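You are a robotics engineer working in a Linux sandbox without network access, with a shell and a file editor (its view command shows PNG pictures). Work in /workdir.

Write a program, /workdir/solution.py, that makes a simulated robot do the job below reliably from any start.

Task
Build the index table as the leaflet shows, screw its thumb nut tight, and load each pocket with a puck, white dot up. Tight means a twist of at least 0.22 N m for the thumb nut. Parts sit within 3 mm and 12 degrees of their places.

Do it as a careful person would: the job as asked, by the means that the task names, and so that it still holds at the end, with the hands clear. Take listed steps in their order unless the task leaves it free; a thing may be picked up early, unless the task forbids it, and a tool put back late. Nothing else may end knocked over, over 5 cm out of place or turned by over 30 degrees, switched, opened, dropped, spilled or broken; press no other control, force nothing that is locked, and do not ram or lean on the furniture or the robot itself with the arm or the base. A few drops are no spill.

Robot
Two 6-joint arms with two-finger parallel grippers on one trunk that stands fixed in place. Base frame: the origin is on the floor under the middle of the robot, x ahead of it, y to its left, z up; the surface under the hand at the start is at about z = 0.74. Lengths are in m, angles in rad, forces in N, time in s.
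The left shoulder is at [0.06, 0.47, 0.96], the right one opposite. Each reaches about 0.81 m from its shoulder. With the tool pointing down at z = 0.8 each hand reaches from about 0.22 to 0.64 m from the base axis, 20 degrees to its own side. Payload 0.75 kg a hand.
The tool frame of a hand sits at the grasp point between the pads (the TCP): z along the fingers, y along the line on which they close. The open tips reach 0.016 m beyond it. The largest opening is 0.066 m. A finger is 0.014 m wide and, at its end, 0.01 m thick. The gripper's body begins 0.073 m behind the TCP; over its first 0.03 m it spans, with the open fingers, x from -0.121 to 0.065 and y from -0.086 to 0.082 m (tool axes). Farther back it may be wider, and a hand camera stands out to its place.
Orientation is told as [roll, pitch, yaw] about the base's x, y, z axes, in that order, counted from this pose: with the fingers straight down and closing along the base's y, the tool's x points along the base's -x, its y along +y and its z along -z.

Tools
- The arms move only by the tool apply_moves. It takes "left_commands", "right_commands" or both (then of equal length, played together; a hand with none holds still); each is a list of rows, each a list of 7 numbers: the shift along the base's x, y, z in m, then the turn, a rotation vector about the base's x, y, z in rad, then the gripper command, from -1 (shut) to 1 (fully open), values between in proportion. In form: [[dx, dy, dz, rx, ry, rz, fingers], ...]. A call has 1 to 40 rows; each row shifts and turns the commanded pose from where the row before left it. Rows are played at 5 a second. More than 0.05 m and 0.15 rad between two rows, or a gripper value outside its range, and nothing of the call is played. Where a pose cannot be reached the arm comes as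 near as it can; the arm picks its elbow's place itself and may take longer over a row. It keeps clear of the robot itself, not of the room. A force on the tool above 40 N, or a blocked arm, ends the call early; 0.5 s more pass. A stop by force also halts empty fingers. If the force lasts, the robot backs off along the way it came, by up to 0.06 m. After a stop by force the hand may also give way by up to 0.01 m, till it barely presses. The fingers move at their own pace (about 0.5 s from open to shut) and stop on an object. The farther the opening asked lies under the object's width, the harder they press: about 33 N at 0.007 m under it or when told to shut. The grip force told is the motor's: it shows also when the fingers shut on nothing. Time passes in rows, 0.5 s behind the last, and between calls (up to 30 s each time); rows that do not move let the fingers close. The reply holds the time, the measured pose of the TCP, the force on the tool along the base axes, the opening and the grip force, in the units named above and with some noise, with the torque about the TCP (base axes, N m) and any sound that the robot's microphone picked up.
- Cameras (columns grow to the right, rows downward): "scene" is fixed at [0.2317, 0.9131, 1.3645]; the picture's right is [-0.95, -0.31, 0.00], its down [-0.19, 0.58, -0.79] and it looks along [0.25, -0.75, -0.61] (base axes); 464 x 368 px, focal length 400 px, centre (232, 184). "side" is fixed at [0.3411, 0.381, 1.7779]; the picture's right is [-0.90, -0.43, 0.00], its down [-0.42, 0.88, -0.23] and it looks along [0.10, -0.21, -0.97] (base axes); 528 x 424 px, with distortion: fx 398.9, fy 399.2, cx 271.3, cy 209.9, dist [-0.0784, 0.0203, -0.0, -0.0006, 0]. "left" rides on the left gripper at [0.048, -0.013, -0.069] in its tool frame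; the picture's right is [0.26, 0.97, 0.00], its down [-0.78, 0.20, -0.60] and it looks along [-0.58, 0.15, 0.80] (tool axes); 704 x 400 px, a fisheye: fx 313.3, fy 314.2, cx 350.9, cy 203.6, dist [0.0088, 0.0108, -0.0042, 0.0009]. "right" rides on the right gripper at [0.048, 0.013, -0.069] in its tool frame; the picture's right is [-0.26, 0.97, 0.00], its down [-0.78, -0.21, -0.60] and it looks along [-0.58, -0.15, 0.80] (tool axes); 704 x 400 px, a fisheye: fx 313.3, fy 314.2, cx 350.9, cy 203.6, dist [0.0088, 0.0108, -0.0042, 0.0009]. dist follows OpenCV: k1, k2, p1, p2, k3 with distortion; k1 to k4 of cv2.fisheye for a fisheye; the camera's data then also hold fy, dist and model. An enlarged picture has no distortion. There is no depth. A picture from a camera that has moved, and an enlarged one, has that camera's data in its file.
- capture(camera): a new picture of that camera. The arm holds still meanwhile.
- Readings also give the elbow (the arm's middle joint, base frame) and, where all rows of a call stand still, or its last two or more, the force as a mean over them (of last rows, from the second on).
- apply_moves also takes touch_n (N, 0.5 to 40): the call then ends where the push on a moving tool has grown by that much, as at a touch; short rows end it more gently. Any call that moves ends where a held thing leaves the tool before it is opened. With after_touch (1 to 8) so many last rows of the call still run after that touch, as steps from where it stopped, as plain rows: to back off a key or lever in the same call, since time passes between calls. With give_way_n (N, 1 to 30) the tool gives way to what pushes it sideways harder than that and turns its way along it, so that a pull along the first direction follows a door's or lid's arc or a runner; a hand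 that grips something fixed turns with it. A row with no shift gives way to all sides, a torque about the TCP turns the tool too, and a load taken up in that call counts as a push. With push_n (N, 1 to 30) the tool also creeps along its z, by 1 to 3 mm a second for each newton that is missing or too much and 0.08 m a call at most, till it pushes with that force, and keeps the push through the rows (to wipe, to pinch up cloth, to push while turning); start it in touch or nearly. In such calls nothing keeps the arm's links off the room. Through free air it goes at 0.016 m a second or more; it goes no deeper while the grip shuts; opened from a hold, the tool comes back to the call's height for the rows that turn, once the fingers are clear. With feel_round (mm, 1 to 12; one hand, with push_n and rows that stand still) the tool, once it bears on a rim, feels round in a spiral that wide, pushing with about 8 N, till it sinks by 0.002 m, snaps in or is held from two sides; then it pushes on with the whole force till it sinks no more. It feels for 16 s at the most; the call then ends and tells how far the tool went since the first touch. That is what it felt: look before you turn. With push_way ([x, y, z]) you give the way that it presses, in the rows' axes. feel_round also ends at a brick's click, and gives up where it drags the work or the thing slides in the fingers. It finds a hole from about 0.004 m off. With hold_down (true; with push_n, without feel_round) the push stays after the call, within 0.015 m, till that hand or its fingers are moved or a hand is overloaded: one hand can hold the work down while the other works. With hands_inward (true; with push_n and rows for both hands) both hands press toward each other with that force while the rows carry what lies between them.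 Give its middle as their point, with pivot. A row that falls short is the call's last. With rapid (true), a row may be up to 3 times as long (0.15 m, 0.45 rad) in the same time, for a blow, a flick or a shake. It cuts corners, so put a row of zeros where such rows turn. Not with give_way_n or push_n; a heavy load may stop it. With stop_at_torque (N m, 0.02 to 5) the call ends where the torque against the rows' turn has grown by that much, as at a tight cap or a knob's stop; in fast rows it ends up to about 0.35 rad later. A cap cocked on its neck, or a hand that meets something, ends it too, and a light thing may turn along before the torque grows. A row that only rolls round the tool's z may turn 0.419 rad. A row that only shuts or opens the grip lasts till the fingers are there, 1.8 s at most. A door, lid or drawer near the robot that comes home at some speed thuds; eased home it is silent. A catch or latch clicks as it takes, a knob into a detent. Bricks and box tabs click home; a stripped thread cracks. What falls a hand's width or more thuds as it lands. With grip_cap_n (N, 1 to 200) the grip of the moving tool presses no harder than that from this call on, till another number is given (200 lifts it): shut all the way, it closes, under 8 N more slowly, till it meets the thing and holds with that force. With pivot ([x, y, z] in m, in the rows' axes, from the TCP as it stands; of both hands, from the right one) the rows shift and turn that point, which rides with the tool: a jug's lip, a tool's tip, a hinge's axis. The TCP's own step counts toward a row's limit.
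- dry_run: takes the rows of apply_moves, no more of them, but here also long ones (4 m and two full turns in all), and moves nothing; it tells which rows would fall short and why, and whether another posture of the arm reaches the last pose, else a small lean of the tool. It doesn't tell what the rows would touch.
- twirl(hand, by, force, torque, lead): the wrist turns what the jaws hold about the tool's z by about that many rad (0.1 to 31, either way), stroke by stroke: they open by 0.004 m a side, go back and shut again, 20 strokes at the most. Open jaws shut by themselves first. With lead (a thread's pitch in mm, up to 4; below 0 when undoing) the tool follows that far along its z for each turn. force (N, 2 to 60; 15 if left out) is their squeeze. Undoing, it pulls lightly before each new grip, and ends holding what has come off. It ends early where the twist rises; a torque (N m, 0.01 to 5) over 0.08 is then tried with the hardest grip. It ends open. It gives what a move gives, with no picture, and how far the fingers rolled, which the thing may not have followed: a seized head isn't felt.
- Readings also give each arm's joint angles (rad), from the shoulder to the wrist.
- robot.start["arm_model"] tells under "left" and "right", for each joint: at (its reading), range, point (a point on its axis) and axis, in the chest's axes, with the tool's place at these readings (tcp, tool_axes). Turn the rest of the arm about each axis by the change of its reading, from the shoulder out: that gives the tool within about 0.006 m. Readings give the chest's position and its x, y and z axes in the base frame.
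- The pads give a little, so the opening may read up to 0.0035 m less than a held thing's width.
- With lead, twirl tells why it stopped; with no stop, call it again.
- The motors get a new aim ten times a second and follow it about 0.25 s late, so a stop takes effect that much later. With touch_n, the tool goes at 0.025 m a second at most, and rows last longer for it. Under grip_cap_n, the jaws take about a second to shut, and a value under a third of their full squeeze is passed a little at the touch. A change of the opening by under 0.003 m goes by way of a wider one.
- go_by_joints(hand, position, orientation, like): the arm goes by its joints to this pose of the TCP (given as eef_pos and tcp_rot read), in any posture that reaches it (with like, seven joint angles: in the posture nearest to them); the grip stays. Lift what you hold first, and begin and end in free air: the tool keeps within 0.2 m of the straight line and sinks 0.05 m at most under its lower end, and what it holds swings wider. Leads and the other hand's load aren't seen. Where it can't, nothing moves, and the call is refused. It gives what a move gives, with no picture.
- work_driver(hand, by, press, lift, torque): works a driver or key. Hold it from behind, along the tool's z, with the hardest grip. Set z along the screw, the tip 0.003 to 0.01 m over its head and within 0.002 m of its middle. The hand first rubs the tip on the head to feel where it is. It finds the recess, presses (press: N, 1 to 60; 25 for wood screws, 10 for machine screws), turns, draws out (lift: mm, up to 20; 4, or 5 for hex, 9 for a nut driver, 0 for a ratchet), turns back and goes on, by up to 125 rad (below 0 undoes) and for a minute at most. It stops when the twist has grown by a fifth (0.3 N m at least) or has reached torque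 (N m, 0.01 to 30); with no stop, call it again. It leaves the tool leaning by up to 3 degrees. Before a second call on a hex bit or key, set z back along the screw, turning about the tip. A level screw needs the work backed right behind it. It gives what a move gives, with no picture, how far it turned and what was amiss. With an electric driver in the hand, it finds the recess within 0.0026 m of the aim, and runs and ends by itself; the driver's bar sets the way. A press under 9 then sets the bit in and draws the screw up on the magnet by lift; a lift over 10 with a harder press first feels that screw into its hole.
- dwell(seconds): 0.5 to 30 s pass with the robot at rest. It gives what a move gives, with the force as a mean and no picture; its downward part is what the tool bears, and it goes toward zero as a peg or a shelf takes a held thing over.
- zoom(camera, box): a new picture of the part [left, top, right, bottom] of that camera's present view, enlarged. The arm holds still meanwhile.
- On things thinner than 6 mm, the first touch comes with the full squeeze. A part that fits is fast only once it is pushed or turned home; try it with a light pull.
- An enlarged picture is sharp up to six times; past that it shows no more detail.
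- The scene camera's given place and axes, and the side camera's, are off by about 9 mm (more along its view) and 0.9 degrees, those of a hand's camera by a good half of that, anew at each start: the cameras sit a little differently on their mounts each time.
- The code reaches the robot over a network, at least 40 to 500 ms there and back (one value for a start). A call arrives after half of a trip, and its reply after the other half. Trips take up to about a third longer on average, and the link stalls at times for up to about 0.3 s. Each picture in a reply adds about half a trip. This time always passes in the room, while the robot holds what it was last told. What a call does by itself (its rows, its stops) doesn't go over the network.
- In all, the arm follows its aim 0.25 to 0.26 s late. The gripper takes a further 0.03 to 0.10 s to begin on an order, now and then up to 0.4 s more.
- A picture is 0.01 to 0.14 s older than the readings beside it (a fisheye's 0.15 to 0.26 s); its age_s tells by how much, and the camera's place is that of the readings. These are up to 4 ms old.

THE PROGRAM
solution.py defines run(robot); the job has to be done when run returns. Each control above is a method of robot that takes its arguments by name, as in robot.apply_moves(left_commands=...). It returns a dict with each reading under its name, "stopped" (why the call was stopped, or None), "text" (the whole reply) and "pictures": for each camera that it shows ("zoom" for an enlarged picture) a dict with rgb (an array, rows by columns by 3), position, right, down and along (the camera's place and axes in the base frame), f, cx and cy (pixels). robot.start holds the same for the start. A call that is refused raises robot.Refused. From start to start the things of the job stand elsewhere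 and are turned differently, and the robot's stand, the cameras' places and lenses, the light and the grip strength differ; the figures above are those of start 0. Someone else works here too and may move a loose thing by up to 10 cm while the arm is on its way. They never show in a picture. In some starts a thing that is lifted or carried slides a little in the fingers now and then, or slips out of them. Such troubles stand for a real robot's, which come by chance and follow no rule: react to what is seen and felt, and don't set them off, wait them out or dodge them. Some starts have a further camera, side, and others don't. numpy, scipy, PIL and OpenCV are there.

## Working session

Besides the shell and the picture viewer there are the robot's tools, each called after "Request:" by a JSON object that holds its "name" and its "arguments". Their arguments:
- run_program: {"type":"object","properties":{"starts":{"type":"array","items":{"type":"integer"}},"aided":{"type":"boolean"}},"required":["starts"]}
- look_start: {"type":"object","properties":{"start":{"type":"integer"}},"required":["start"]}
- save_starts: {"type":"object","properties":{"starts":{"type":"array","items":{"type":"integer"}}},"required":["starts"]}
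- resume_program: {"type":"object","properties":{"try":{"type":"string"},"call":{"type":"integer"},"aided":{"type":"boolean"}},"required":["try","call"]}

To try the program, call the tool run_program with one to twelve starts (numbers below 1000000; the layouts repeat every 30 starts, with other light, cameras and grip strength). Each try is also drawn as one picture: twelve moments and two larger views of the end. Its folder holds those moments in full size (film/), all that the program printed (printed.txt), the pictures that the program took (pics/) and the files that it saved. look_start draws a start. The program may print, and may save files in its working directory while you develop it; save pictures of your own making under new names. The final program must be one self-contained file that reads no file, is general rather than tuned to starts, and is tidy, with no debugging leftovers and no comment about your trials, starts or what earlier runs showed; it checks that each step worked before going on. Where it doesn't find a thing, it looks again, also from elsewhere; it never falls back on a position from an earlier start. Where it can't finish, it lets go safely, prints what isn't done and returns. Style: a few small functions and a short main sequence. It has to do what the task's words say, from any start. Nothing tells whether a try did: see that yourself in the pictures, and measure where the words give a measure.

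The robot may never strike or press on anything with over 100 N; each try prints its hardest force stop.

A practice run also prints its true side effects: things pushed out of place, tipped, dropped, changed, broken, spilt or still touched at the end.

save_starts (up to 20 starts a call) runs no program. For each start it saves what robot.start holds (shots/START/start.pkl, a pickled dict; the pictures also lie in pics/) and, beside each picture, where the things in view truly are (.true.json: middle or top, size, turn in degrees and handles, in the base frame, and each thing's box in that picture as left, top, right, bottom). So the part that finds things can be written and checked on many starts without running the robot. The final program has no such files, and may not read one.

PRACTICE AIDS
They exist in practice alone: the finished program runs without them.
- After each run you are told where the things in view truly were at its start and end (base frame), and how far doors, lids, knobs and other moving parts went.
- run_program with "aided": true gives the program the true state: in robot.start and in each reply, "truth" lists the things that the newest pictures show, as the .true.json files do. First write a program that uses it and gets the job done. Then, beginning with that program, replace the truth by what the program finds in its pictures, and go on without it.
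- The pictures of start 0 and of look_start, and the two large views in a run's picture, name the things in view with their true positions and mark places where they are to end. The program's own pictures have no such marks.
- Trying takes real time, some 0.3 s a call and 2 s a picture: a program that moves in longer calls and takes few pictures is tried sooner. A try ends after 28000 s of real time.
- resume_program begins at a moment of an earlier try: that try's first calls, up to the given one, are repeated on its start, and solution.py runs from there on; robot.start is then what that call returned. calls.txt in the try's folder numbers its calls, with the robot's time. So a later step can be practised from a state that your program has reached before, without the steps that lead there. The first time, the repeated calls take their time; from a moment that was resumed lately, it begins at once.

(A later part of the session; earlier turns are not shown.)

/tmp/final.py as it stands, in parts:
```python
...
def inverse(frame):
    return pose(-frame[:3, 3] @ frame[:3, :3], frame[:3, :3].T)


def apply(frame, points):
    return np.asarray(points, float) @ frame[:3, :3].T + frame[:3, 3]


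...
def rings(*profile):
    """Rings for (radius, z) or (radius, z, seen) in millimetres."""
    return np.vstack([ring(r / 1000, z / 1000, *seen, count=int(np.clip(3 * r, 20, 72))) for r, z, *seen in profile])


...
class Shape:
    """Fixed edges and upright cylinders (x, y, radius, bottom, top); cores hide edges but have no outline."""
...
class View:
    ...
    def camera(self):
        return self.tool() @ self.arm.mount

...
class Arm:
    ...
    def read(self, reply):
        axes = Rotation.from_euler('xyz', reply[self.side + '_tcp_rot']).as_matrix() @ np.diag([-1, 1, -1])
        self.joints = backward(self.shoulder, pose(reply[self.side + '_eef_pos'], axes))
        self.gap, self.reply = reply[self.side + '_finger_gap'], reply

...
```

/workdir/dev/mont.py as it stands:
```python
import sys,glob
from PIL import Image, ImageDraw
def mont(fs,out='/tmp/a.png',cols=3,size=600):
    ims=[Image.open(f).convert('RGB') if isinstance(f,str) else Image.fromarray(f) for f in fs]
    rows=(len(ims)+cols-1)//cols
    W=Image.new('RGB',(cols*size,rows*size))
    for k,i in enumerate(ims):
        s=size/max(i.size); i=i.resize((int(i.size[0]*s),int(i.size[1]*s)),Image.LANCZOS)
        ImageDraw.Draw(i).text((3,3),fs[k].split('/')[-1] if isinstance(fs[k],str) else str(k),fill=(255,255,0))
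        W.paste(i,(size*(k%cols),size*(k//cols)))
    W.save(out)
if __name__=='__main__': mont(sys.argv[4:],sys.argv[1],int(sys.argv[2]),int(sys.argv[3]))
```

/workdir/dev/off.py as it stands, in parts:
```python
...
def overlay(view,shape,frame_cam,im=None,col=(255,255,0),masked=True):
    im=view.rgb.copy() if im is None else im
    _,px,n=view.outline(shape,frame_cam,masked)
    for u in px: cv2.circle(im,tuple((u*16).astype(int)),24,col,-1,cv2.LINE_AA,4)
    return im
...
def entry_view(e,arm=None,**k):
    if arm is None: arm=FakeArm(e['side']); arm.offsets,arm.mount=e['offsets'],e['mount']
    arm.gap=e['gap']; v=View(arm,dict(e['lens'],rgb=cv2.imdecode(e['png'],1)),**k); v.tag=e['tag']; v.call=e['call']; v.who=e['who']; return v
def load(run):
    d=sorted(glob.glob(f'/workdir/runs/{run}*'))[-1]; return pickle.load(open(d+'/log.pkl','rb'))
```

```bash
cd /workdir; sed -n '/checkpoint room/,$p' runs/025_start0/notes.txt | cut -c1-200 | head -150
```

```text
[83] == checkpoint room real 822 s cpu 134 s sim 225 s
[83] plan ball bearing left cost 2.02 2.02 lean 0.4 [0.5644 0.2141 0.7700]
[86] measure ball bearing 0.77 [1.5 -1.2 -0.3 -8.2 -1.0 -0.2]
[92] pick ball bearing [-0.3 -0.2 0.9 -5.8 3.5 -2.5]
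[95] held ball bearing [0.72 0.72 0.72 0.72] [-0.6 0.3 0.5 -8.0 2.7 0.0] gap 0.0338
[98] held ball bearing [0.76 0.76 0.76 0.76] [-0.2 0.3 0.0 -9.7 3.6 0.0] gap 0.0338
[103]   lined up [0.4 -0.4 0.0 -2.7 -0.9 1.5] -1.4
[104]   dip 0.006 [-0.7 0.5 -5.0 0.8 8.8 5.0] [-0.70 0.50 -0.50]
[105]   sink 1.5 [-0.2 -0.0 -0.9 -2.6 3.7 4.4] [3.40 -2.00 2.50]
[109] measure ball bearing 0.72 [0.1 0.2 -0.2 -3.9 2.3 0.0]
[109] == checkpoint ball bearing real 1007 s cpu 140 s sim 310 s
[109] plan spindle right cost 1.88 5.08 lean 0.5 [0.3344 0.0472 0.7400]
[113] measure spindle 0.59 [3.9 -1.0 -1.0 -1.9 -19.5 10.0]
[117] pick spindle [-0.2 0.8 0.1 3.5 -3.8 1.5]
[120] held spindle [0.68 0.68 0.68 0.68] [-2.3 0.3 0.1 5.6 17.4 -0.0] gap 0.0111
[122] held spindle [0.69 0.57 0.69 0.69] [0.3 0.2 0.1 2.4 -8.5 -0.2] gap 0.0111
[123]   sink 1.5 [2.5 -0.5 0.2 -2.3 -8.4 6.7] [-3.50 -4.30 -0.90]
[127] measure spindle 0.68 [3.7 -0.4 1.8 16.3 -0.7 -45.0]
[127] plan spindle left cost 0.21 0.21 lean 0.0 [0.5644 0.2141 0.7570]
[131] measure spindle 0.78 [-0.8 -0.3 -1.7 -20.6 1.7 51.0]
[135] pick spindle [-0.6 0.1 -0.1 -2.9 3.1 -0.3]
[138] held spindle [0.73 0.63 0.73 0.64] [1.6 0.4 0.1 -0.8 -12.2 0.0] gap 0.0113
[141] held spindle [0.77 0.77 0.77 0.77] [-1.1 0.0 -0.0 -3.8 9.5 0.1] gap 0.0113
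[147]   lined up [0.5 -0.2 0.0 -0.7 1.2 0.2] 0.3
[148]   dip 0.006 [-1.0 1.2 -1.5 4.5 2.2 0.9] [0.10 0.40 -0.40]
[149]   dip 0.01 [-1.1 0.9 -2.1 4.8 5.0 -0.9] [-9.50 3.20 -2.30]
[150]   dip 0.015 [-0.8 -0.1 -9.9 6.9 9.3 -39.9] [7.70 -5.60 0.60]
[151]   sink 1.5 [-0.1 -0.7 0.7 -0.4 0.3 -4.4] [4.20 -2.90 -0.40]
[155] measure spindle 0.78 [-0.4 -0.5 0.3 -7.7 -3.6 3.2]
[155] == checkpoint spindle real 1304 s cpu 160 s sim 429 s
[155] plan drive crank right cost 0.16 4.0 lean 0.0 [0.3344 0.0323 0.7400]
[159] measure drive crank 0.85 [-0.4 0.0 -1.1 3.3 -3.2 3.5]
[168] pick drive crank [-0.2 -0.3 1.0 -1.7 4.4 1.7]
[171] held drive crank [0.86 0.86 0.86 0.86] [0.3 0.1 -0.0 5.2 3.4 -3.1] gap 0.0193
[174] held drive crank [0.81 0.81 0.81 0.81] [-0.2 0.2 0.2 4.8 4.1 -1.9] gap 0.0193
[175]   sink 1.5 [-1.5 -1.6 0.3 -3.9 1.9 1.1] [3.20 4.80 2.00]
[180] measure drive crank 0.79 [-2.1 -1.5 0.7 7.8 6.6 5.2]
[180] plan drive crank left cost 0.84 0.84 lean 0.15 [0.5644 0.1641 0.7800]
[184] measure drive crank 0.86 [-0.7 0.4 -0.7 -7.4 -2.8 -6.1]
[192] pick drive crank [-0.3 0.1 -0.9 1.2 -0.8 1.2]
[195] held drive crank [0.86 0.86 0.86 0.86] [0.4 0.3 -0.7 2.8 -8.0 4.0] gap 0.0195
[199] held drive crank [0.83 0.83 0.83 0.83] [0.0 0.4 0.1 5.0 8.2 1.2] gap 0.0195
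[202]   lined up [0.4 -0.4 0.0 -1.3 -1.3 -1.2] -0.1
[203]   dip 0.006 [-1.0 0.0 -6.7 4.2 4.2 -0.7] [-2.40 1.90 -0.70]
[204]   sink 1.5 [-0.2 -0.8 -1.1 1.3 -0.1 -6.6] [-6.60 3.70 3.10]
[209] measure drive crank 0.83 [-0.3 0.2 -0.3 4.8 -1.4 -9.0]
[209] == checkpoint drive crank real 1620 s cpu 180 s sim 553 s
[209] plan geneva cross left cost 1.11 1.11 lean 0.3 [0.5644 0.2141 0.7850]
[212] measure geneva cross 0.92 [-0.8 -0.3 0.3 1.6 1.0 -3.0]
[217] pick geneva cross [-1.0 0.6 0.5 -0.1 2.9 -1.1]
[220] held geneva cross [0.85 0.85 0.85 0.85] [-1.1 0.4 -0.0 -0.7 2.2 -3.5] gap 0.0243
[223] held geneva cross [0.83 0.83 0.83 0.83] [0.0 0.4 -0.1 -0.8 -0.3 -1.4] gap 0.0243
[224]   lined up [0.2 -0.2 0.0 -0.3 -2.5 -1.7] -0.2
[225]   dip 0.006 [-1.6 0.7 -7.9 7.3 17.4 1.9] [-3.70 1.60 -2.30]
[227] held geneva cross [0.82 0.82 0.82 0.82] [-0.0 0.4 0.0 -0.4 -1.5 0.2] gap 0.0243
[230]   lined up [-0.1 0.2 0.0 -1.2 -0.2 -1.2] 0.3
[231]   dip 0.006 [-1.9 0.4 -4.0 6.6 11.7 1.3] [-6.70 3.00 -1.70]
[232]   sink 1.5 [-0.4 -0.5 -0.3 1.2 4.3 -0.2] [-3.20 1.80 1.00]
[236] measure geneva cross 0.8 [-0.4 -0.3 -0.6 -4.4 4.0 -1.3]
[236] == checkpoint geneva cross real 1785 s cpu 189 s sim 614 s
[236] plan spacer sleeve left cost 0.52 0.52 lean 0.1 [0.5644 0.2141 0.8070]
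[239] measure spacer sleeve 0.74 [-1.3 1.0 -1.2 -4.7 -2.4 -0.2]
[243] pick spacer sleeve [0.7 -0.9 0.3 -6.3 -1.5 4.0]
[246] held spacer sleeve [0.80 0.80 0.80 0.80] [-0.1 0.4 -0.4 0.5 -0.6 -0.0] gap 0.0265
[250] held spacer sleeve [0.79 0.79 0.79 0.79] [0.0 0.4 -0.1 1.7 -0.0 0.0] gap 0.0265
[251]   lined up [-0.3 0.3 0.0 4.2 4.4 -0.4] -1.1
[252]   dip 0.006 [-1.5 -0.0 -3.5 0.1 7.1 0.5] [-8.10 3.60 -1.40]
[255] held spacer sleeve [0.79 0.79 0.79 0.79] [-0.0 0.4 0.0 -2.3 -1.0 -0.0] gap 0.0265
[261]   lined up [0.5 -0.4 0.0 2.5 -2.8 2.5] 0.7
[262]   dip 0.006 [-1.8 1.1 -2.8 2.3 12.7 -2.3] [-4.20 2.00 0.50]
[263]   dip 0.01 [-3.2 1.8 -6.5 8.6 22.9 -2.1] [-2.60 1.10 0.50]
[264]   sink 1.5 [-0.6 0.3 -0.2 3.5 9.1 6.5] [2.20 -1.50 3.90]
[268] measure spacer sleeve 0.62 [-0.5 0.7 0.2 -3.5 -4.1 -0.0]
[268] == checkpoint spacer sleeve real 1974 s cpu 197 s sim 677 s
[268] plan index disc left cost 0.15 0.15 lean 0.0 [0.5644 0.2141 0.8230]
[271] measure index disc 0.95 [0.7 1.3 -2.4 0.2 3.5 -0.3]
[273] pick index disc [0.1 0.6 -0.2 -1.2 -2.0 -1.2]
[276] held index disc [0.86 0.86 0.86 0.86] [-1.0 0.2 -0.7 -2.8 -1.2 1.6] gap 0.0356
[279] held index disc [0.88 0.88 0.88 0.88] [0.0 0.2 -0.0 -2.8 -0.9 0.3] gap 0.0356
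[281]   lined up [-0.1 0.2 0.0 1.1 1.7 -0.6] 0.4
[282]   dip 0.006 [-0.2 0.4 1.4 -1.1 -1.1 0.7] [-5.40 2.60 -4.30]
[283]   dip 0.01 [-2.0 1.3 -3.8 7.7 12.3 1.0] [-1.70 0.50 -4.30]
[285] held index disc [0.89 0.89 0.89 0.89] [0.0 0.2 -0.0 -2.4 0.3 0.5] gap 0.0356
[288]   lined up [-0.1 -0.5 0.0 -0.4 0.6 -0.6] -0.4
[289]   dip 0.006 [-1.5 1.4 -3.4 4.4 8.9 0.8] [-0.30 0.10 -3.50]
[290]   dip 0.01 [-1.8 1.3 -5.0 6.9 10.7 1.8] [2.50 -1.30 -2.10]
[291]   sink 1.5 [-0.9 0.6 0.5 1.9 4.4 1.1] [0.30 -0.10 -3.40]
[295] measure index disc 0.95 [-0.1 0.6 0.6 -0.7 2.6 1.8]
[295] == checkpoint index disc real 2155 s cpu 207 s sim 734 s
[295] plan clamp washer left cost 3.99 3.99 lean 0.9 [0.5644 0.2141 0.8510]
[298] measure clamp washer 0.86 [-0.6 0.9 -1.5 -2.7 -2.6 0.1]
[306] pick clamp washer [1.0 0.6 1.1 -3.4 -2.6 4.3]
[309] held clamp washer [0.79 0.79 0.79 0.79] [-1.2 0.1 0.9 -0.7 -7.2 -0.0] gap 0.0325
[313] held clamp washer [0.88 0.82 0.82 0.50] [0.8 0.4 -0.2 3.5 0.1 0.0] gap 0.0325
[315]   lined up [0.2 0.1 0.0 5.9 -2.1 -5.2] 0.3
[316]   dip 0.006 [0.9 -0.6 -1.4 1.5 -1.3 -3.3] [-1.00 1.50 2.10]
[317]   dip 0.01 [2.5 -1.0 -1.3 16.3 -9.1 -11.8] [-3.10 1.70 5.90]
[318]   dip 0.015 [5.1 -1.1 -1.5 37.1 -18.1 -20.5] [-2.70 1.40 7.90]
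[319]   dip 0.02 [8.7 -1.0 -1.6 64.2 -31.0 -29.7] [-5.50 4.10 9.80]
[322] held clamp washer [0.80 0.82 0.82 0.82] [-3.5 -0.0 1.4 13.0 100.6 -0.0] gap 0.0327
[324]   lined up [0.2 0.2 0.0 9.7 2.2 -2.2] 0.5
[325]   dip 0.006 [-0.7 0.7 -0.7 0.1 1.7 1.4] [0.50 -0.20 1.30]
[326]   dip 0.01 [-0.7 1.1 -0.8 16.0 -0.5 1.7] [-2.40 1.40 3.50]
[327]   dip 0.015 [0.2 1.5 -1.4 41.2 -5.1 -3.3] [-2.50 0.50 6.50]
[328]   dip 0.02 [1.5 2.5 -3.9 68.1 -9.9 -8.6] [1.20 0.20 5.80]
[329]   sink 1.5 [3.1 1.5 12.3 6.5 -19.5 0.5] [-1.60 1.30 7.90]
[330]   sink 3 [3.2 2.2 10.1 14.5 -18.0 -0.4] [3.20 -2.80 10.90]
[331]   sink 4.5 [3.2 2.7 8.9 16.7 -15.7 -0.3] [2.40 -1.10 14.30]
[332]   sink 6 [3.2 2.9 8.5 17.9 -14.5 -0.8] [-0.10 1.00 17.00]
[335] held clamp washer [0.26 0.33 0.27 0.27] [-5.8 0.3 -11.4 -12.6 59.0 0.0] gap 0.0319
the clamp washer is not seen in the hand
the clamp washer has turned in the hand
[340] measure clamp washer 0 [0.0 0.0 0.0 0.0 0.0 0.0]
[343] inspect clamp washer 0.26 [0.6569 0.2975 0.7312] 0.0
[344] inspect clamp washer 0.26 [0.6476 0.2919 0.7509] 0.0
[348] inspect clamp washer 0.26 [0.6112 0.2544 0.7476] 0.0
[349] inspect clamp washer 0.25 [0.6139 0.2520 0.7404] 0.0
[352] inspect clamp washer 0 [0.6434 0.2996 0.7400] 0.0
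[355] inspect clamp washer 0.17 [0.6066 0.2522 0.7335] 0.0
[357] inspect clamp washer 0.06 [0.5124 0.1848 0.7521] 0.0
[360] inspect clamp washer 0.26 [0.6172 0.2610 0.7421] 0.0
[361] inspect clamp washer 0.28 [0.6181 0.2597 0.7404] 0.0
[364] inspect clamp washer 0.36 [0.6899 0.2432 0.7528] 0.27
[365] inspect clamp washer 0.36 [0.6900 0.2431 0.7527] 0.26
[371] inspect clamp washer 0.23 [0.6210 0.2943 0.7519] 0.0
[372] inspect clamp washer 0.27 [0.6196 0.2924 0.7545] 0.0
[375] inspect clamp washer 0.38 [0.5044 0.2096 0.7524] 0.0
[376] inspect clamp washer 0.44 [0.5025 0.2130 0.7464] 0.34
[381] inspect clamp washer 0.29 [0.6234 0.2686 0.7306] 0.0
[382] inspect clamp washer 0.26 [0.6055 0.2767 0.7370] 0.0
[387] inspect clamp washer 0.43 [0.5048 0.1759 0.7396] 0.5
[390] inspect clamp washer 0.2 [0.5123 0.1646 0.7384] 0.0
[400] inspect clamp washer 0.0 [0.5094 0.2337 0.7552] 0.0
[402] inspect clamp washer 0.15 [0.5096 0.1526 0.7422] 0.0
[404] inspect clamp washer 0 [0.5099 0.2006 0.7400] 0.0
[406] inspect clamp washer 0 [0.7004 0.2291 0.7400] 0.0
[409] inspect clamp washer 0.18 [0.6021 0.2575 0.7345] 0.0
[411] inspect clamp washer 0.25 [0.6339 0.2503 0.7515] 0.0
[413] inspect clamp washer 0 [0.6344 0.2981 0.7400] 0.0
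[416] inspect clamp washer 0 [0.3059 -0.1009 0.7400] 0.0
[419] inspect clamp washer 0.19 [0.5123 0.1667 0.7375] 0.0
[420] inspect clamp washer 0.18 [0.5087 0.2357 0.7540] 0.0
[429] inspect clamp washer 0.33 [0.5105 0.1990 0.7351] 0.01
[430] inspect clamp washer 0.31 [0.5099 0.1779 0.7368] 0.01
[434] inspect clamp washer 0.33 [0.6408 0.2255 0.7497] 0.37
[435] inspect clamp washer 0.33 [0.6409 0.2252 0.7495] 0.37
[439] inspect clamp washer 0.26 [0.6138 0.2565 0.7454] 0.0
[440] inspect clamp washer 0.25 [0.6159 0.2555 0.7400] 0.0
[445] inspect clamp washer 0.28 [0.6085 0.2289 0.7373] 0.0
[446] inspect clamp washer 0.28 [0.5959 0.2327 0.7508] 0.0
```

View /workdir/runs/025_start7/film.png

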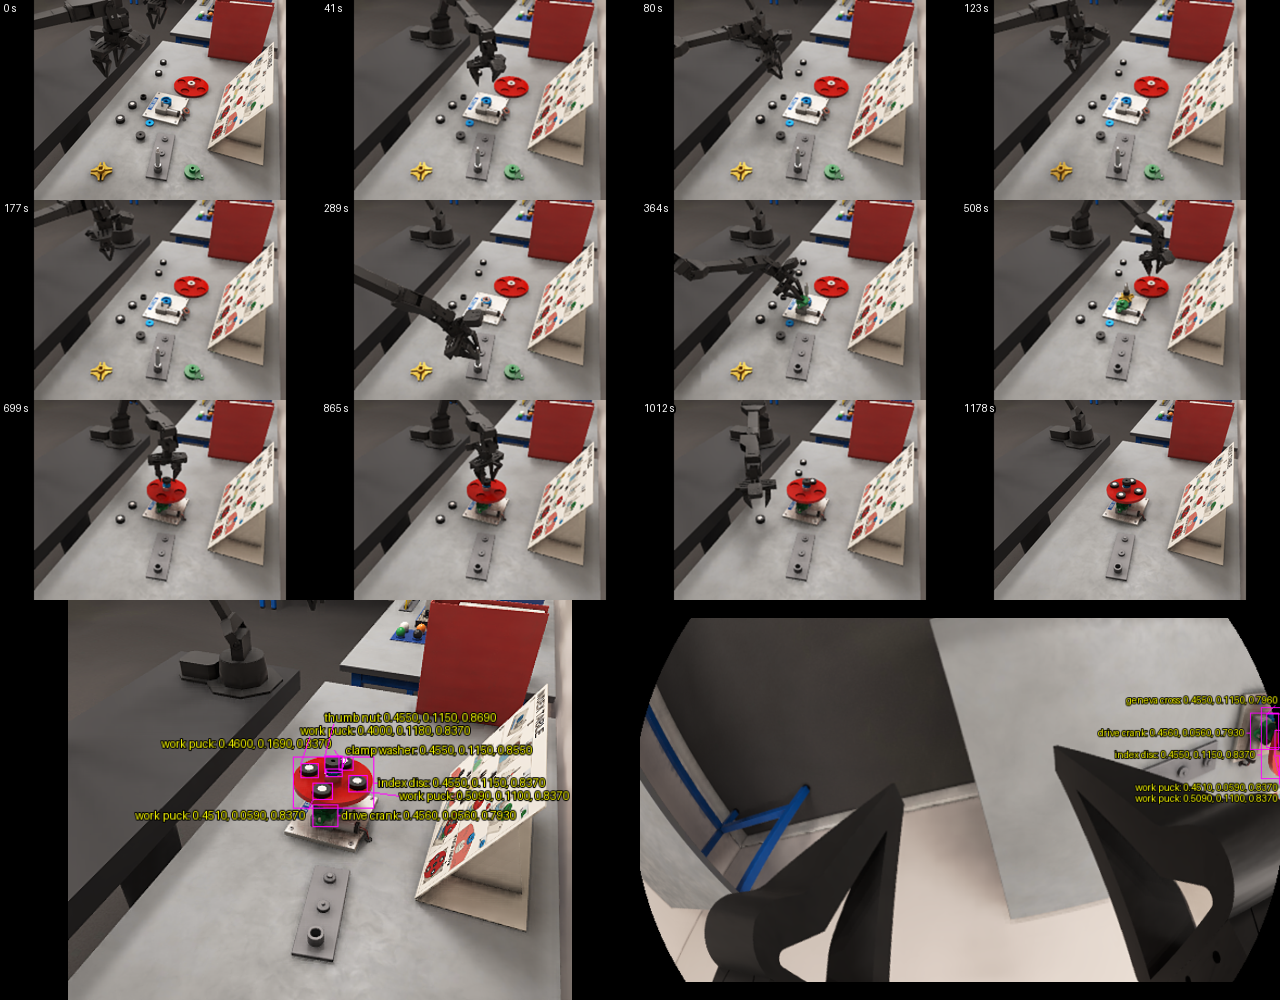

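```bash
cd /workdir; for s in 1 2 4 5 7 9; do echo "== $s"; sed -n '/checkpoint surveyed/,$p' runs/025_start$s/notes.txt | grep -E 'plan|dip|sink|^[a-z]|held.*\[0\.[0-5]|measure.* 0(\.[0-5][0-9]*)? \[' | awk '/plan/{printf "\n%s | ", substr($0,1,62); next} /dip/{printf "d%s(%s %s %s) ", $3*1000,$4,$5,$6; next} /sink/{printf "s%s(%s) ",$3,$6; next} {printf "{%s} ", substr($0,1,60)}' | tr -d '[' | cut -c1-700; echo; done
```

```text
== 1

97] plan ball bearing right cost 2.98 2.98 lean 0.6 0.5023 0 | d6(-1.0 -1.4 -0.9) d10(-1.1 -1.8 -4.6) s1.5(-0.7) 
123] plan spindle right cost 2.25 2.25 lean 0.6 0.5023 0.066 | {127] measure spindle 0.55 3.1 -4.2 -1.1 -9.8 -19.3 -2.3]} {the spindle is no longer where it was} 
134] plan spindle right cost 2.25 2.25 lean 0.6 0.5023 0.066 | {137] measure spindle 0.57 2.9 -2.0 -1.3 -7.7 -16.9 -1.9]} {148] held spindle 0.76 0.67 0.76 0.67] 0.3 0.1 -0.1 -0.8 } d6(0.7 2.4 -0.3) d10(2.9 5.1 -0.5) d15(4.9 8.4 -0.5) d20(7.5 10.3 -0.5) d6(-0.9 -2.2 -1.7) d10(-0.6 -2.8 -4.0) s1.5(-0.7) 
181] plan drive crank right cost 1.7 1.7 lean 0.4 0.5028 0.0 | d6(-0.6 -0.0 -0.8) d10(-1.6 0.9 -0.8) d15(-1.3 3.0 -0.5) d20(0.5 5.1 -1.0) d6(-0.4 0.5 -0.6) d10(-1.7 0.3 -0.7) d15(-1.8 1.1 -0.8) d20(-0.1 2.4 -0.8) d6(-0.8 -1.9 -7.2) s1.5(-1.5) 
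232] plan geneva cross left cost 1.19 1.19 lean 0.3 0.5023 0 | d6(-1.2 2.2 -7.0) d6(-0.4 1.1 -2.1) d10(-1.6 2.6 -5.3) s1.5(0.4) 
266] plan spacer sleeve left cost 0.65 0.65 lean 0.2 0.5023  | d6(-0.1 0.0 -3.3) d10(-0.4 -0.9 -8.4) d6(-1.2 1.2 -0.7) d10(-1.6 1.9 -2.9) d15(-2.0 3.1 -10.5) s1.5(0.6) 
305] plan index disc left cost 0.77 0.77 lean 0.2 0.5023 0.0 | d6(-1.1 1.8 -5.0) {326] held index disc 0.86 0.86 0.86 0.86] 0.0 0.3 0.0 1.6} d6(-0.2 0.2 0.1) d10(-2.2 2.4 -7.1) s1.5(1.0) 
343] plan clamp washer left cost 1.48 1.48 lean 0.2 0.5023 0 | d6(-1.2 1.0 -2.0) d10(-0.7 1.5 -4.8) s1.5(0.8) 
374] plan thumb nut left cost 2.63 2.63 lean 0.4 0.5023 0.06 | d6(-0.5 0.3 -0.9) s1.5(-0.0) 
404] stroke plan left 1.91 0.3 | 
609] plan work puck left cost 3.21 3.21 lean 0.4 0.5571 0.06 | {629] held work puck 0.34 0.38 0.38 0.38] 0.1 0.4 -0.0 -0.} {the work puck is not seen in the hand} 

== 2
s1.5(0.5) 
126] plan ball bearing left cost 1.07 1.07 lean 0.2 0.4561 0 | d6(0.9 0.4 -5.3) s1.5(-1.2) 
158] plan spindle right cost 1.14 1.14 lean 0.3 0.4561 0.015 | d6(0.5 1.9 1.4) d10(2.1 3.5 -0.1) d15(2.4 6.6 -0.2) d20(4.4 7.0 -0.0) d6(1.6 1.0 4.4) d10(-0.5 -1.5 -0.0) d15(-1.1 -0.8 0.1) d20(-0.4 -0.8 -8.2) s1.5(-0.5) 
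198] plan drive crank right cost 0.5 0.5 lean 0.1 0.4559 -0. | d6(-0.3 -0.4 -0.5) d10(-0.0 -0.5 -5.0) s1.5(-0.5) 
222] plan geneva cross right cost 1.19 1.19 lean 0.3 0.4561  | d6(-1.5 -1.5 -10.6) {239] held geneva cross 0.88 0.88 0.88 0.88] 0.0 -0.5 0.0 } d6(-0.6 -0.1 -1.6) d10(-1.2 -0.1 -3.0) d15(-2.5 -1.1 -8.9) s1.5(0.2) 
252] plan spacer sleeve left cost 1.1 1.1 lean 0.15 0.4561 0 | d6(-0.9 0.9 -2.4) d10(-2.6 3.8 -6.6) {278] held spacer sleeve 0.75 0.75 0.54 0.75] 0.1 0.2 -0.1} d6(-0.7 0.8 -6.4) s1.5(0.3) 
289] plan index disc left cost 0.77 0.77 lean 0.2 0.4561 0.0 | {307] held index disc 0.90 0.90 0.90 0.90] 0.4 0.3 -0.8 7.} {311] held index disc 0.90 0.90 0.90 0.90] 0.0 0.3 -0.1 8.} d6(0.0 -1.7 1.0) d10(-1.1 -1.0 -3.9) d6(-0.2 0.9 -6.2) s1.5(0.4) 
330] plan clamp washer right cost 1.84 1.84 lean 0.3 0.4561  | d6(-0.7 -0.8 -0.9) d10(-1.6 -2.6 -5.8) s1.5(0.1) 
364] plan thumb nut left cost 2.62 2.62 lean 0.3 0.4561 0.01 | {380] held thumb nut 0.85 0.85 0.85 0.85] 0.1 0.2 -0.0 4.0} d6(-0.0 -0.0 -1.3) s1.5(-0.2) 
397] stroke plan left 2.04 0.4 | 
575] plan work puck left cost 2.09 2.09 lean 0.0 0.4598 0.07 | 

== 4

129] plan ball bearing left cost 0.25 0.25 lean 0.0 0.4532 0 | d6(0.5 0.7 -3.6) s1.5(0.3) 
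157] plan spindle left cost 2.86 2.86 lean 0.7 0.4532 0.2176 | {175] held spindle 0.59 0.72 0.72 0.72] 0.4 0.6 -1.8 5.8 -} d6(-0.8 -0.9 0.1) d10(-1.3 -2.0 0.0) d15(-1.0 -3.7 -0.3) d20(-2.8 -4.5 0.0) d6(0.0 -0.4 -1.1) d10(0.5 0.6 -6.4) s1.5(-0.2) 
197] plan drive crank left cost 1.67 1.67 lean 0.3 0.4534 0. | {213] held drive crank 0.82 0.82 0.82 0.82] 0.1 -0.1 -0.3 } d6(-0.0 1.1 -3.7) s1.5(-0.3) 
224] plan geneva cross left cost 0.29 0.29 lean 0.0 0.4532 0 | d6(-1.1 0.4 -3.6) d6(2.8 -2.0 1.3) d10(4.5 -3.9 0.8) d15(4.2 -3.1 -11.2) s1.5(-0.3) 
260] plan spacer sleeve left cost 0.19 0.19 lean 0.0 0.4532  | {264] measure spacer sleeve 0 0.0 0.0 -4.0 0.0 0.0 0.0]} {the spacer sleeve is no longer where it was} 
271] plan spacer sleeve left cost 0.83 0.83 lean 0.2 0.4532  | {295] held spacer sleeve 0.24 0.76 0.76 0.76] 0.8 0.2 -6.5} d6(-2.0 1.7 -4.0) {303] held spacer sleeve 0.75 0.75 0.75 0.75] 0.0 0.2 -0.0} d6(0.3 1.1 -4.5) s1.5(0.2) 
315] plan index disc left cost 0.03 0.03 lean 0.0 0.4532 0.2 | d6(-2.0 0.8 -3.5) d10(-3.9 1.5 -7.5) d6(0.1 1.7 -4.1) s1.5(1.0) 
348] plan clamp washer right cost 0.09 3.81 lean 0.0 0.2825  | s1.5(0.2) 
369] plan clamp washer left cost 0.72 0.72 lean 0.0 0.4532 0 | {389] held clamp washer 0.78 0.78 0.78 0.77] 0.0 0.1 0.0 -} d6(-0.1 -0.8 -0.5) d10(0.7 -1.2 -0.8) d15(0.5 0.2 -12.4) s1.5(0.0) 
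400] plan thumb nut left cost 0.32 0.32 lean 0.0 0.4532 0.21 | {413] held thumb nut 0.79 0.79 0.79 0.79] 0.5 0.1 -3.1 3.7} d6(0.7 0.5 -1.0) s1.5(0.3) {428] held thumb nut 0.88 0.88 0.88 0.88] 0.2 0.2 -0.3 5.3} 
432] stroke plan left 0.31 0.0 | 
542] plan work puck left cost 2.02 2.02 lean 0.0 0.5092 0.21 | d6(-1.6 0.6 -1.2) d10(-1.3 0.4 -1.5) d15(-1.3 1.3 -7.1) s1.5(-1.1) 
570] plan work puck left cost 2.25 2.25 lean 0.2 0.4492 0.16 | d6(-1.5 0.5 -6.4) s1.5(-1.6) 
595] plan work puck left cost 4.02 4.02 lean 0.1 0.4492 0.16 | d6(-1.4 0.6 -6.6) s1.5(-1.9) 
624] plan work puck left cost 1.92 1.92 lean 0.0 0.3983 0.22 | d6(-1.4 0.5 -4.5) s1.5(-0.6) 

== 5
s1.5(-0.6) 
143] plan ball bearing right cost 2.38 2.38 lean 0.6 0.5003  | d6(-0.3 -0.5 -1.7) d10(-0.9 -1.4 -3.2) s1.5(-1.5) 
168] plan ball bearing left cost inf inf lean 0.3 0.5003 0.0 | 

== 7

71] plan ball bearing left cost 4.76 4.76 lean 0.8 0.4571 0. | d6(-0.4 0.4 -1.5) d10(-0.4 0.3 -4.6) s1.5(-0.9) 
97] plan spindle right cost 2.65 2.65 lean 0.7 0.4571 0.1136 | d6(0.4 -0.8 -0.4) d10(-0.1 -0.7 -2.0) d15(-0.5 -1.7 -7.4) s1.5(-0.1) 
123] plan drive crank right cost 3.71 3.71 lean 0.9 0.4569 0 | {137] held drive crank 0.81 0.73 0.73 0.74] 0.2 -0.3 0.2 -} d6(0.2 -0.1 -3.5) d10(0.3 -0.2 -6.8) s1.5(-1.2) 
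149] plan geneva cross right cost 2.63 2.63 lean 0.7 0.4571  | d6(0.1 -1.2 1.5) d10(-1.3 -2.3 -3.7) d6(-0.7 0.6 1.0) d10(-2.1 -1.6 -6.5) s1.5(0.4) 
178] plan spacer sleeve left cost 0.05 0.05 lean 0.0 0.4571  | d6(-0.7 1.2 -2.6) d10(-1.7 1.6 -5.3) d6(-1.0 0.5 -1.4) d10(-2.8 2.3 -8.9) s1.5(0.2) 
205] plan index disc left cost 0.07 0.07 lean 0.0 0.4571 0.1 | {215] held index disc 0.91 0.91 0.91 0.91] 0.3 0.6 -0.3 7.} {218] held index disc 0.92 0.92 0.92 0.92] 0.0 0.6 -0.0 6.} d6(-1.2 0.8 -7.7) d6(-1.2 -0.3 -1.2) d10(-1.1 -0.3 -5.0) s1.5(0.8) 
233] plan clamp washer right cost 3.89 3.89 lean 0.7 0.4571  | {250] held clamp washer 0.85 0.85 0.85 0.85] 0.3 0.0 -0.2 } d6(-0.2 -2.0 -7.5) s1.5(0.2) 
256] plan thumb nut left cost 2.92 2.92 lean 0.6 0.4571 0.11 | d6(0.3 -0.4 -0.5) s1.5(0.6) 
284] stroke plan left 0.31 0.0 | 
419] plan work puck left cost 2.41 2.41 lean 0.15 0.4625 0.1 | d6(-2.3 -0.2 -6.3) s1.5(-2.0) 
445] plan work puck left cost 2.11 2.11 lean 0.1 0.5115 0.10 | d6(-1.0 1.0 0.5) d10(-1.0 1.0 -2.5) d15(-1.2 1.2 -9.6) s1.5(-1.6) 
478] plan work puck left cost 2.05 2.05 lean 0.1 0.4505 0.05 | d6(0.1 0.8 -7.8) s1.5(-2.0) 
506] plan work puck left cost 1.93 1.93 lean 0.0 0.4006 0.11 | {517] held work puck 0.78 0.78 0.78 0.78] 0.4 0.6 -0.2 1.8} d6(-0.8 -0.0 -0.8) d10(-1.8 0.2 -6.3) s1.5(-0.7) 

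== 9
s1.5(0.2) 
134] plan ball bearing left cost 1.57 1.57 lean 0.0 0.5028 0 | d6(-0.4 0.7 -3.7) s1.5(-0.1) 
163] plan spindle left cost 2.73 2.73 lean 0.7 0.5028 0.3136 | {176] held spindle 0.75 0.75 0.75 0.75] 0.1 0.9 -0.0 6.3 -} d6(-1.4 -0.3 -2.0) d10(-0.8 0.1 -4.6) s1.5(-0.9) {193] measure spindle 0.56 -0.3 -0.3 0.3 -10.8 9.7 29.1]} 
193] plan drive crank right cost 0.15 3.65 lean 0.0 0.3173 - | {no clear way for the left arm} {cv2.error: OpenCV(4.12.0) /io/opencv/modules/imgproc/src/img} 
```

```bash
cd /workdir; cat > /tmp/a.py <<'E'
exec(open('/workdir/dev/off.py').read())
L,S=load('025_start0')
KN={k.name:k for k in KINDS}
ims=[]
for c in (313,322,335,340):
    e=[e for e in L if e['call']==c][0]; v=entry_view(e); cam=v.camera(); im=v.rgb.copy()
    for n,f,x in e['things']:
        if n in('index disc',): overlay(v,KN[n].shape,inverse(cam)@f,im,(0,255,0))
        if n in('spindle',): overlay(v,Shape([rings((4,109.5),(3,111))]),inverse(cam)@f,im,(0,0,255))
    if e['held']: overlay(v,WASHER.shape,inverse(v.arm.mount)@e['hold'],im)
    ims.append(im)
mont(ims,cols=2,size=640)
E
python3 /tmp/a.py
```

```text
(no output)
```

View /tmp/a.png

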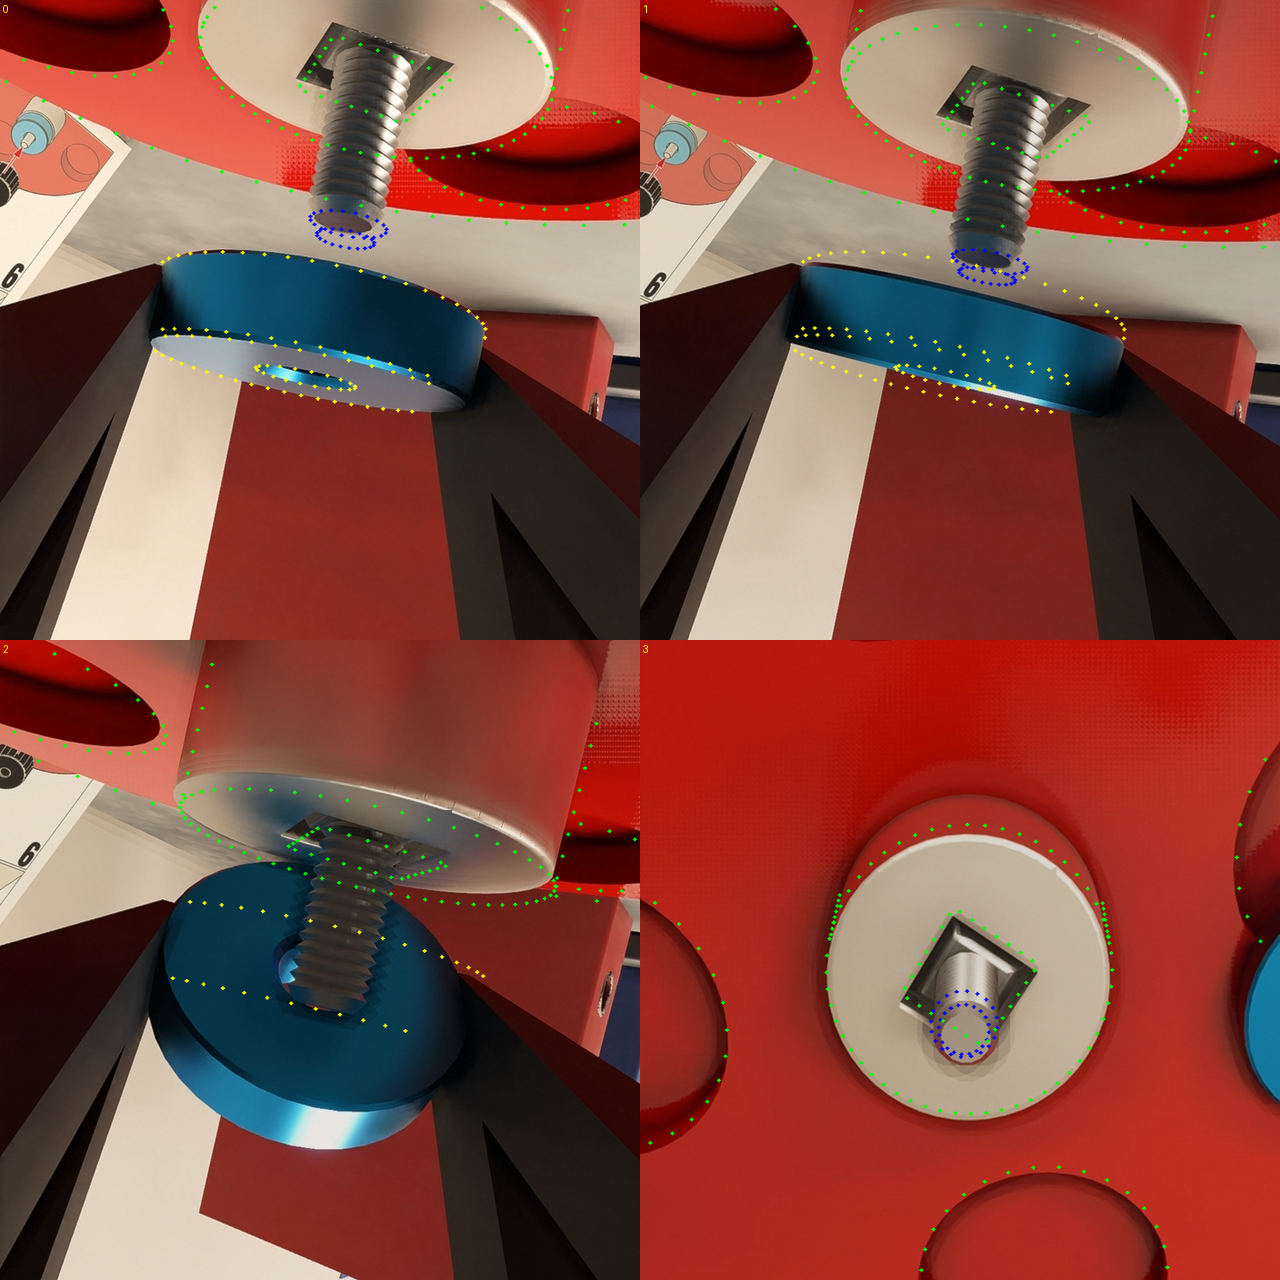

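```bash
cd /workdir; grep -h -E 'spindle' runs/025_start{1,2,4,7,9}/notes.txt | cut -c1-150; echo; sed -n '/^\[143\] plan/,$p' runs/025_start5/notes.txt; sed -n '/^\[570\] plan/,/^\[620\]/p' runs/025_start4/notes.txt;  sed -n '/^\[609\] plan/,/^the/p' runs/025_start1/notes.txt; grep -E 'inspect|board' runs/025_start3/notes.txt
```

```text
[123] plan spindle right cost 2.25 2.25 lean 0.6 [0.5023 0.0664 0.7570]
[127] measure spindle 0.55 [3.1 -4.2 -1.1 -9.8 -19.3 -2.3]
the spindle is no longer where it was
[134] plan spindle right cost 2.25 2.25 lean 0.6 [0.5023 0.0664 0.7570]
[137] measure spindle 0.57 [2.9 -2.0 -1.3 -7.7 -16.9 -1.9]
[141] pick spindle [-0.5 -0.2 0.3 4.4 2.0 -1.8]
[144] held spindle [0.72 0.72 0.72 0.72] [-2.5 -0.0 -0.5 -0.4 32.3 -0.0] gap 0.0114
[148] held spindle [0.76 0.67 0.76 0.67] [0.3 0.1 -0.1 -0.8 -15.9 -0.0] gap 0.0114
[165] held spindle [0.75 0.74 0.75 0.75] [-1.8 0.4 0.1 0.7 19.9 -0.0] gap 0.0114
[181] measure spindle 0.69 [0.2 -1.1 0.5 9.6 -12.9 -94.0]
[181] == checkpoint spindle real 1461 s cpu 180 s sim 428 s
[158] plan spindle right cost 1.14 1.14 lean 0.3 [0.4561 0.0154 0.7570]
[162] measure spindle 0.73 [2.3 0.4 0.3 -4.0 -8.4 7.6]
[167] pick spindle [-0.5 -0.8 0.9 -8.3 -2.4 1.4]
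[170] held spindle [0.72 0.72 0.64 0.58] [-0.1 -0.3 0.8 0.6 -12.5 -0.1] gap 0.0111
[173] held spindle [0.84 0.84 0.84 0.84] [-1.8 0.1 0.2 3.7 11.7 -0.2] gap 0.0111
[184] held spindle [0.87 0.87 0.87 0.87] [-0.1 0.3 -0.1 6.5 2.9 -0.1] gap 0.0111
[198] measure spindle 0.7 [-0.7 -0.0 1.8 -1.8 -7.7 -68.9]
[198] == checkpoint spindle real 1577 s cpu 175 s sim 486 s
[157] plan spindle left cost 2.86 2.86 lean 0.7 [0.4532 0.2176 0.7570]
[161] measure spindle 0.71 [-0.9 0.2 2.1 -4.8 -5.0 29.5]
[168] pick spindle [-0.4 0.8 1.2 4.9 1.7 4.3]
[172] held spindle [0.71 0.71 0.71 0.71] [-0.6 0.9 -0.5 9.4 18.4 -0.1] gap 0.0114
[175] held spindle [0.59 0.72 0.72 0.72] [0.4 0.6 -1.8 5.8 -13.6 -0.1] gap 0.0114
[186] held spindle [0.76 0.76 0.76 0.76] [-0.7 0.8 0.1 8.2 7.2 -0.0] gap 0.0114
[197] measure spindle 0.7 [-0.1 -1.0 -0.0 -14.9 7.5 -12.8]
[197] == checkpoint spindle real 1493 s cpu 175 s sim 434 s
[97] plan spindle right cost 2.65 2.65 lean 0.7 [0.4571 0.1136 0.7570]
[101] measure spindle 0.65 [1.5 -1.5 0.4 -5.8 -7.7 -20.0]
[105] pick spindle [-0.1 -0.1 -0.0 1.6 0.0 -4.4]
[108] held spindle [0.73 0.72 0.72 0.72] [-1.2 0.0 1.1 0.7 16.3 -0.0] gap 0.0117
[111] held spindle [0.69 0.69 0.69 0.69] [-0.5 0.0 0.0 2.6 25.1 -0.1] gap 0.0117
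[123] measure spindle 0.7 [1.4 0.8 -1.7 -3.3 -2.4 -7.6]
[123] == checkpoint spindle real 1106 s cpu 137 s sim 320 s
[163] plan spindle left cost 2.73 2.73 lean 0.7 [0.5028 0.3136 0.7570]
[167] measure spindle 0.76 [2.7 0.8 -0.7 1.0 -1.4 31.3]
[169] pick spindle [-0.1 0.6 0.6 -2.3 2.2 0.4]
[173] held spindle [0.65 0.65 0.65 0.65] [-0.2 0.8 -0.5 11.0 3.4 0.2] gap 0.0114
[176] held spindle [0.75 0.75 0.75 0.75] [0.1 0.9 -0.0 6.3 -0.7 -0.2] gap 0.0114
[193] measure spindle 0.56 [-0.3 -0.3 0.3 -10.8 9.7 29.1]
[193] == checkpoint spindle real 1459 s cpu 182 s sim 461 s

[143] plan ball bearing right cost 2.38 2.38 lean 0.6 [0.5003 0.0654 0.7700]
[146] measure ball bearing 0.76 [-0.4 -0.7 0.3 -0.2 3.8 0.3]
[152] pick ball bearing [-0.8 0.5 0.6 4.4 1.9 2.8]
[155] held ball bearing [0.73 0.73 0.73 0.73] [-0.6 -0.0 -0.0 9.1 8.2 -0.0] gap 0.0334
[158] held ball bearing [0.76 0.76 0.76 0.76] [-0.2 -0.0 0.0 8.7 2.1 -0.0] gap 0.0334
[161]   lined up [0.1 -0.3 0.0 -7.2 -8.2 -4.7] -1.7
[162]   dip 0.006 [-0.3 -0.5 -1.7 1.9 7.9 7.4] [3.00 2.50 2.30]
[163]   dip 0.01 [-0.9 -1.4 -3.2 -3.4 10.7 8.1] [-5.50 -5.10 1.40]
[164]   sink 1.5 [-0.9 -1.7 -1.5 -4.3 2.2 4.8] [-9.50 -10.80 2.60]
[168] measure ball bearing 0.71 [-1.6 -2.4 -1.3 -4.6 6.2 0.1]
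[168] plan ball bearing left cost inf inf lean 0.3 [0.5003 0.0654 0.7700]
NOT DONE there is no grip for the ball bearing ['ball bearing', 'spindle', 'drive crank', 'geneva cross', 'spacer sleeve', 'index disc', 'clamp washer', 'thumb nut', 'work puck', 'work puck', 'work puck', 'work puck']
FINISHED False
[172] == checkpoint end real 1535 s cpu 219 s sim 456 s
[570] plan work puck left cost 2.25 2.25 lean 0.2 [0.4492 0.1626 0.8287]
[574] measure work puck 0.75 [-0.0 0.1 -1.2 0.3 7.6 -0.7]
[577] pick work puck [-0.1 -0.4 0.8 3.1 2.1 -2.2]
[581] held work puck [0.82 0.82 0.82 0.82] [-0.2 0.1 0.0 -5.9 2.3 0.0] gap 0.0357
[585] held work puck [0.82 0.82 0.82 0.82] [-0.2 0.1 0.2 -7.0 4.2 0.0] gap 0.0357
[588]   lined up [0.3 -0.5 0.0 -7.2 -4.1 1.4] 1.2
[589]   dip 0.006 [-1.5 0.5 -6.4 11.9 11.6 -0.1] [0.00 0.30 -1.30]
[590]   sink 1.5 [-1.4 -1.5 -1.6 -2.4 3.0 -1.4] [-0.50 -0.20 2.40]
[595] measure work puck 0.78 [-2.6 -0.9 -0.5 -8.0 5.8 -0.0]
[595] plan work puck left cost 4.02 4.02 lean 0.1 [0.4492 0.1626 0.8287]
[599] measure work puck 0.76 [0.5 -0.2 -0.4 2.5 -11.6 2.6]
[604] pick work puck [0.6 -0.9 0.1 1.2 -2.2 -3.7]
[608] held work puck [0.81 0.81 0.81 0.81] [-0.8 0.1 -0.3 -3.7 0.8 0.0] gap 0.0363
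[612] held work puck [0.82 0.82 0.82 0.81] [-0.1 0.2 0.0 -0.6 2.3 0.0] gap 0.0357
[613]   lined up [0.0 -0.0 0.0 -3.7 -1.0 9.6] 0.3
[614]   dip 0.006 [-1.4 0.6 -6.6 7.5 9.3 -8.9] [3.30 -2.40 -1.50]
[615]   sink 1.5 [-1.7 0.3 -1.9 -0.2 2.0 -0.8] [-1.00 1.00 1.60]
[620] measure work puck 0.76 [-2.3 0.8 -0.7 0.2 7.2 0.3]
[609] plan work puck left cost 3.21 3.21 lean 0.4 [0.5571 0.0609 0.8285]
[613] measure work puck 0.76 [3.4 3.2 -3.8 2.3 5.5 -0.0]
[621] pick work puck [-0.1 -0.3 0.4 -2.1 -1.6 -5.3]
[625] held work puck [0.84 0.84 0.84 0.84] [0.7 0.4 0.3 -0.7 2.1 0.0] gap 0.0361
[629] held work puck [0.34 0.38 0.38 0.38] [0.1 0.4 -0.0 -0.1 27.4 0.0] gap 0.0361
the work puck is not seen in the hand
[54] inspect drive crank 0.88 [0.4331 -0.2490 0.7396] 0.0
[55] inspect geneva cross 0.93 [0.3738 -0.0724 0.7383] 0.0
[56] inspect clamp washer 0.3 [0.3169 0.0946 0.7374] 0.0
[57] inspect clamp washer 0.09 [0.4542 0.1074 0.7381] 0.0
[58] inspect ball bearing 0.84 [0.6268 -0.0701 0.7399] 0.0
[59] inspect work puck 0.85 [0.6410 0.2758 0.7420] 0.0
[60] inspect spacer sleeve 0.85 [0.6182 0.1835 0.7381] 0.0
[61] inspect work puck 0.85 [0.2998 0.3761 0.7447] 0.0
[62] inspect work puck 0.83 [0.4118 0.0921 0.7405] 0.0
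[63] inspect thumb nut 0.32 [0.5965 -0.0679 0.7543] 0.01
[64] inspect work puck 0.9 [0.3590 0.2441 0.7428] 0.0
[65] inspect thumb nut 0.27 [0.5891 0.1179 0.7360] 0.0
[66] board 0.12 [0.2537 0.3250 0.7399] 1.3479219178261515
[70] inspect clamp washer 0.65 [0.3156 0.0912 0.7412] 0.0
[71] inspect spacer sleeve 0.52 [0.6309 -0.1818 0.7522] 0.01
[72] inspect spacer sleeve 0.8 [0.6139 0.1781 0.7416] 0.0
[73] inspect thumb nut 0.38 [0.6137 -0.0918 0.7533] 0.0
[74] board 0.19 [0.2080 -0.0635 0.7401] -2.1085203991688863
[77] inspect clamp washer 0.12 [0.2368 0.0713 0.7411] 0.0
[78] inspect clamp washer 0 [0.2463 -0.3247 0.7400] 0.0
[79] inspect spacer sleeve 0.62 [0.6333 -0.1804 0.7502] 0.0
[80] inspect spacer sleeve 0.08 [0.2386 0.1251 0.7419] 0.0
[81] board 0.34 [0.2386 0.1271 0.7401] 1.3757359389714903
[86] board 0.76 [0.6318 -0.1820 0.7398] -0.9278323392827541
[91] inspect index disc 0.94 [0.5499 0.4966 0.7425] 0.0
[92] inspect clamp washer 0.27 [0.4554 0.1246 0.7280] 0.0
[93] inspect clamp washer 0.15 [0.4532 0.1954 0.7370] 0.0
[94] inspect thumb nut 0.14 [0.5048 -0.0604 0.7405] 0.0
[95] inspect work puck 0 [0.5643 -0.3157 0.7400] 0.0
[98] inspect work puck 0.08 [0.5703 0.2360 0.7575] 0.0
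[102] inspect spacer sleeve 0.12 [0.2400 0.3373 0.7537] 0.01
[103] inspect work puck 0.19 [0.5156 -0.0508 0.7400] 0.0
[106] inspect spacer sleeve 0.14 [0.6405 0.6542 0.7539] 0.0
[107] inspect spacer sleeve 0.11 [0.2506 0.6618 0.7392] 0.0
[110] inspect spacer sleeve 0.31 [0.6008 0.6574 0.7410] 0.0
[111] inspect thumb nut 0.49 [0.6481 0.6493 0.7460] 0.58
[115] inspect clamp washer 0.41 [0.4399 0.1690 0.7503] 0.36
[116] inspect clamp washer 0.41 [0.4402 0.1688 0.7500] 0.36
[117] inspect thumb nut 0.38 [0.4828 0.0978 0.7355] 0.62
[118] inspect spacer sleeve 0.11 [0.2380 0.2793 0.7549] 0.0
[121] inspect spacer sleeve 0.76 [0.6168 0.1814 0.7404] 0.01
[124] inspect clamp washer 0.77 [0.3175 0.0920 0.7404] 0.0
[128] inspect spacer sleeve 0.35 [0.6321 -0.1820 0.7524] 0.0
```

```bash
cd /workdir; cat > dev/show.py <<'E'
"""show.py run:call ... - logged pictures with what was believed (yellow: before, green: next belief)"""
import sys
exec(open('/workdir/dev/off.py').read())
KN={k.name:k for k in KINDS}; ims=[]; cache={}
only=[a[1:] for a in sys.argv[1:] if a.startswith('+')]
for a in sys.argv[1:]:
    if a.startswith('+'): continue
    run,c=a.split(':'); L,S=cache.setdefault(run,load(run)); i=min(range(len(L)),key=lambda i:abs(L[i]['call']-int(c))); e=L[i]; v=entry_view(e); cam=v.camera()
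    im=(255*(v.rgb/255.)**.75).astype(np.uint8); n=L[i+1] if i+1<len(L) else dict(S,held=None)
    if e['held']: overlay(v,KN[e['held']].shape,inverse(v.arm.mount)@n['hold'],im,(0,255,0))
    else:
        for name,f,x in n['things']:
            if (not only or any(o in name for o in only)) and apply(inverse(cam),f[:3,3])[2]>0.02: overlay(v,KN[name].shape,inverse(cam)@f,im,(0,255,0))
    cv2.putText(im,a+' '+e['who'][1],(20,30),0,.8,(255,255,0),2); ims.append(im)
mont(ims,cols=min(3,len(ims)),size=620)
E
python3 dev/show.py +spindle 025_start1:127 025_start1:137 025_start1:148 025_start0:113 025_start9:193 025_start4:175
```

```text
(no output)
```

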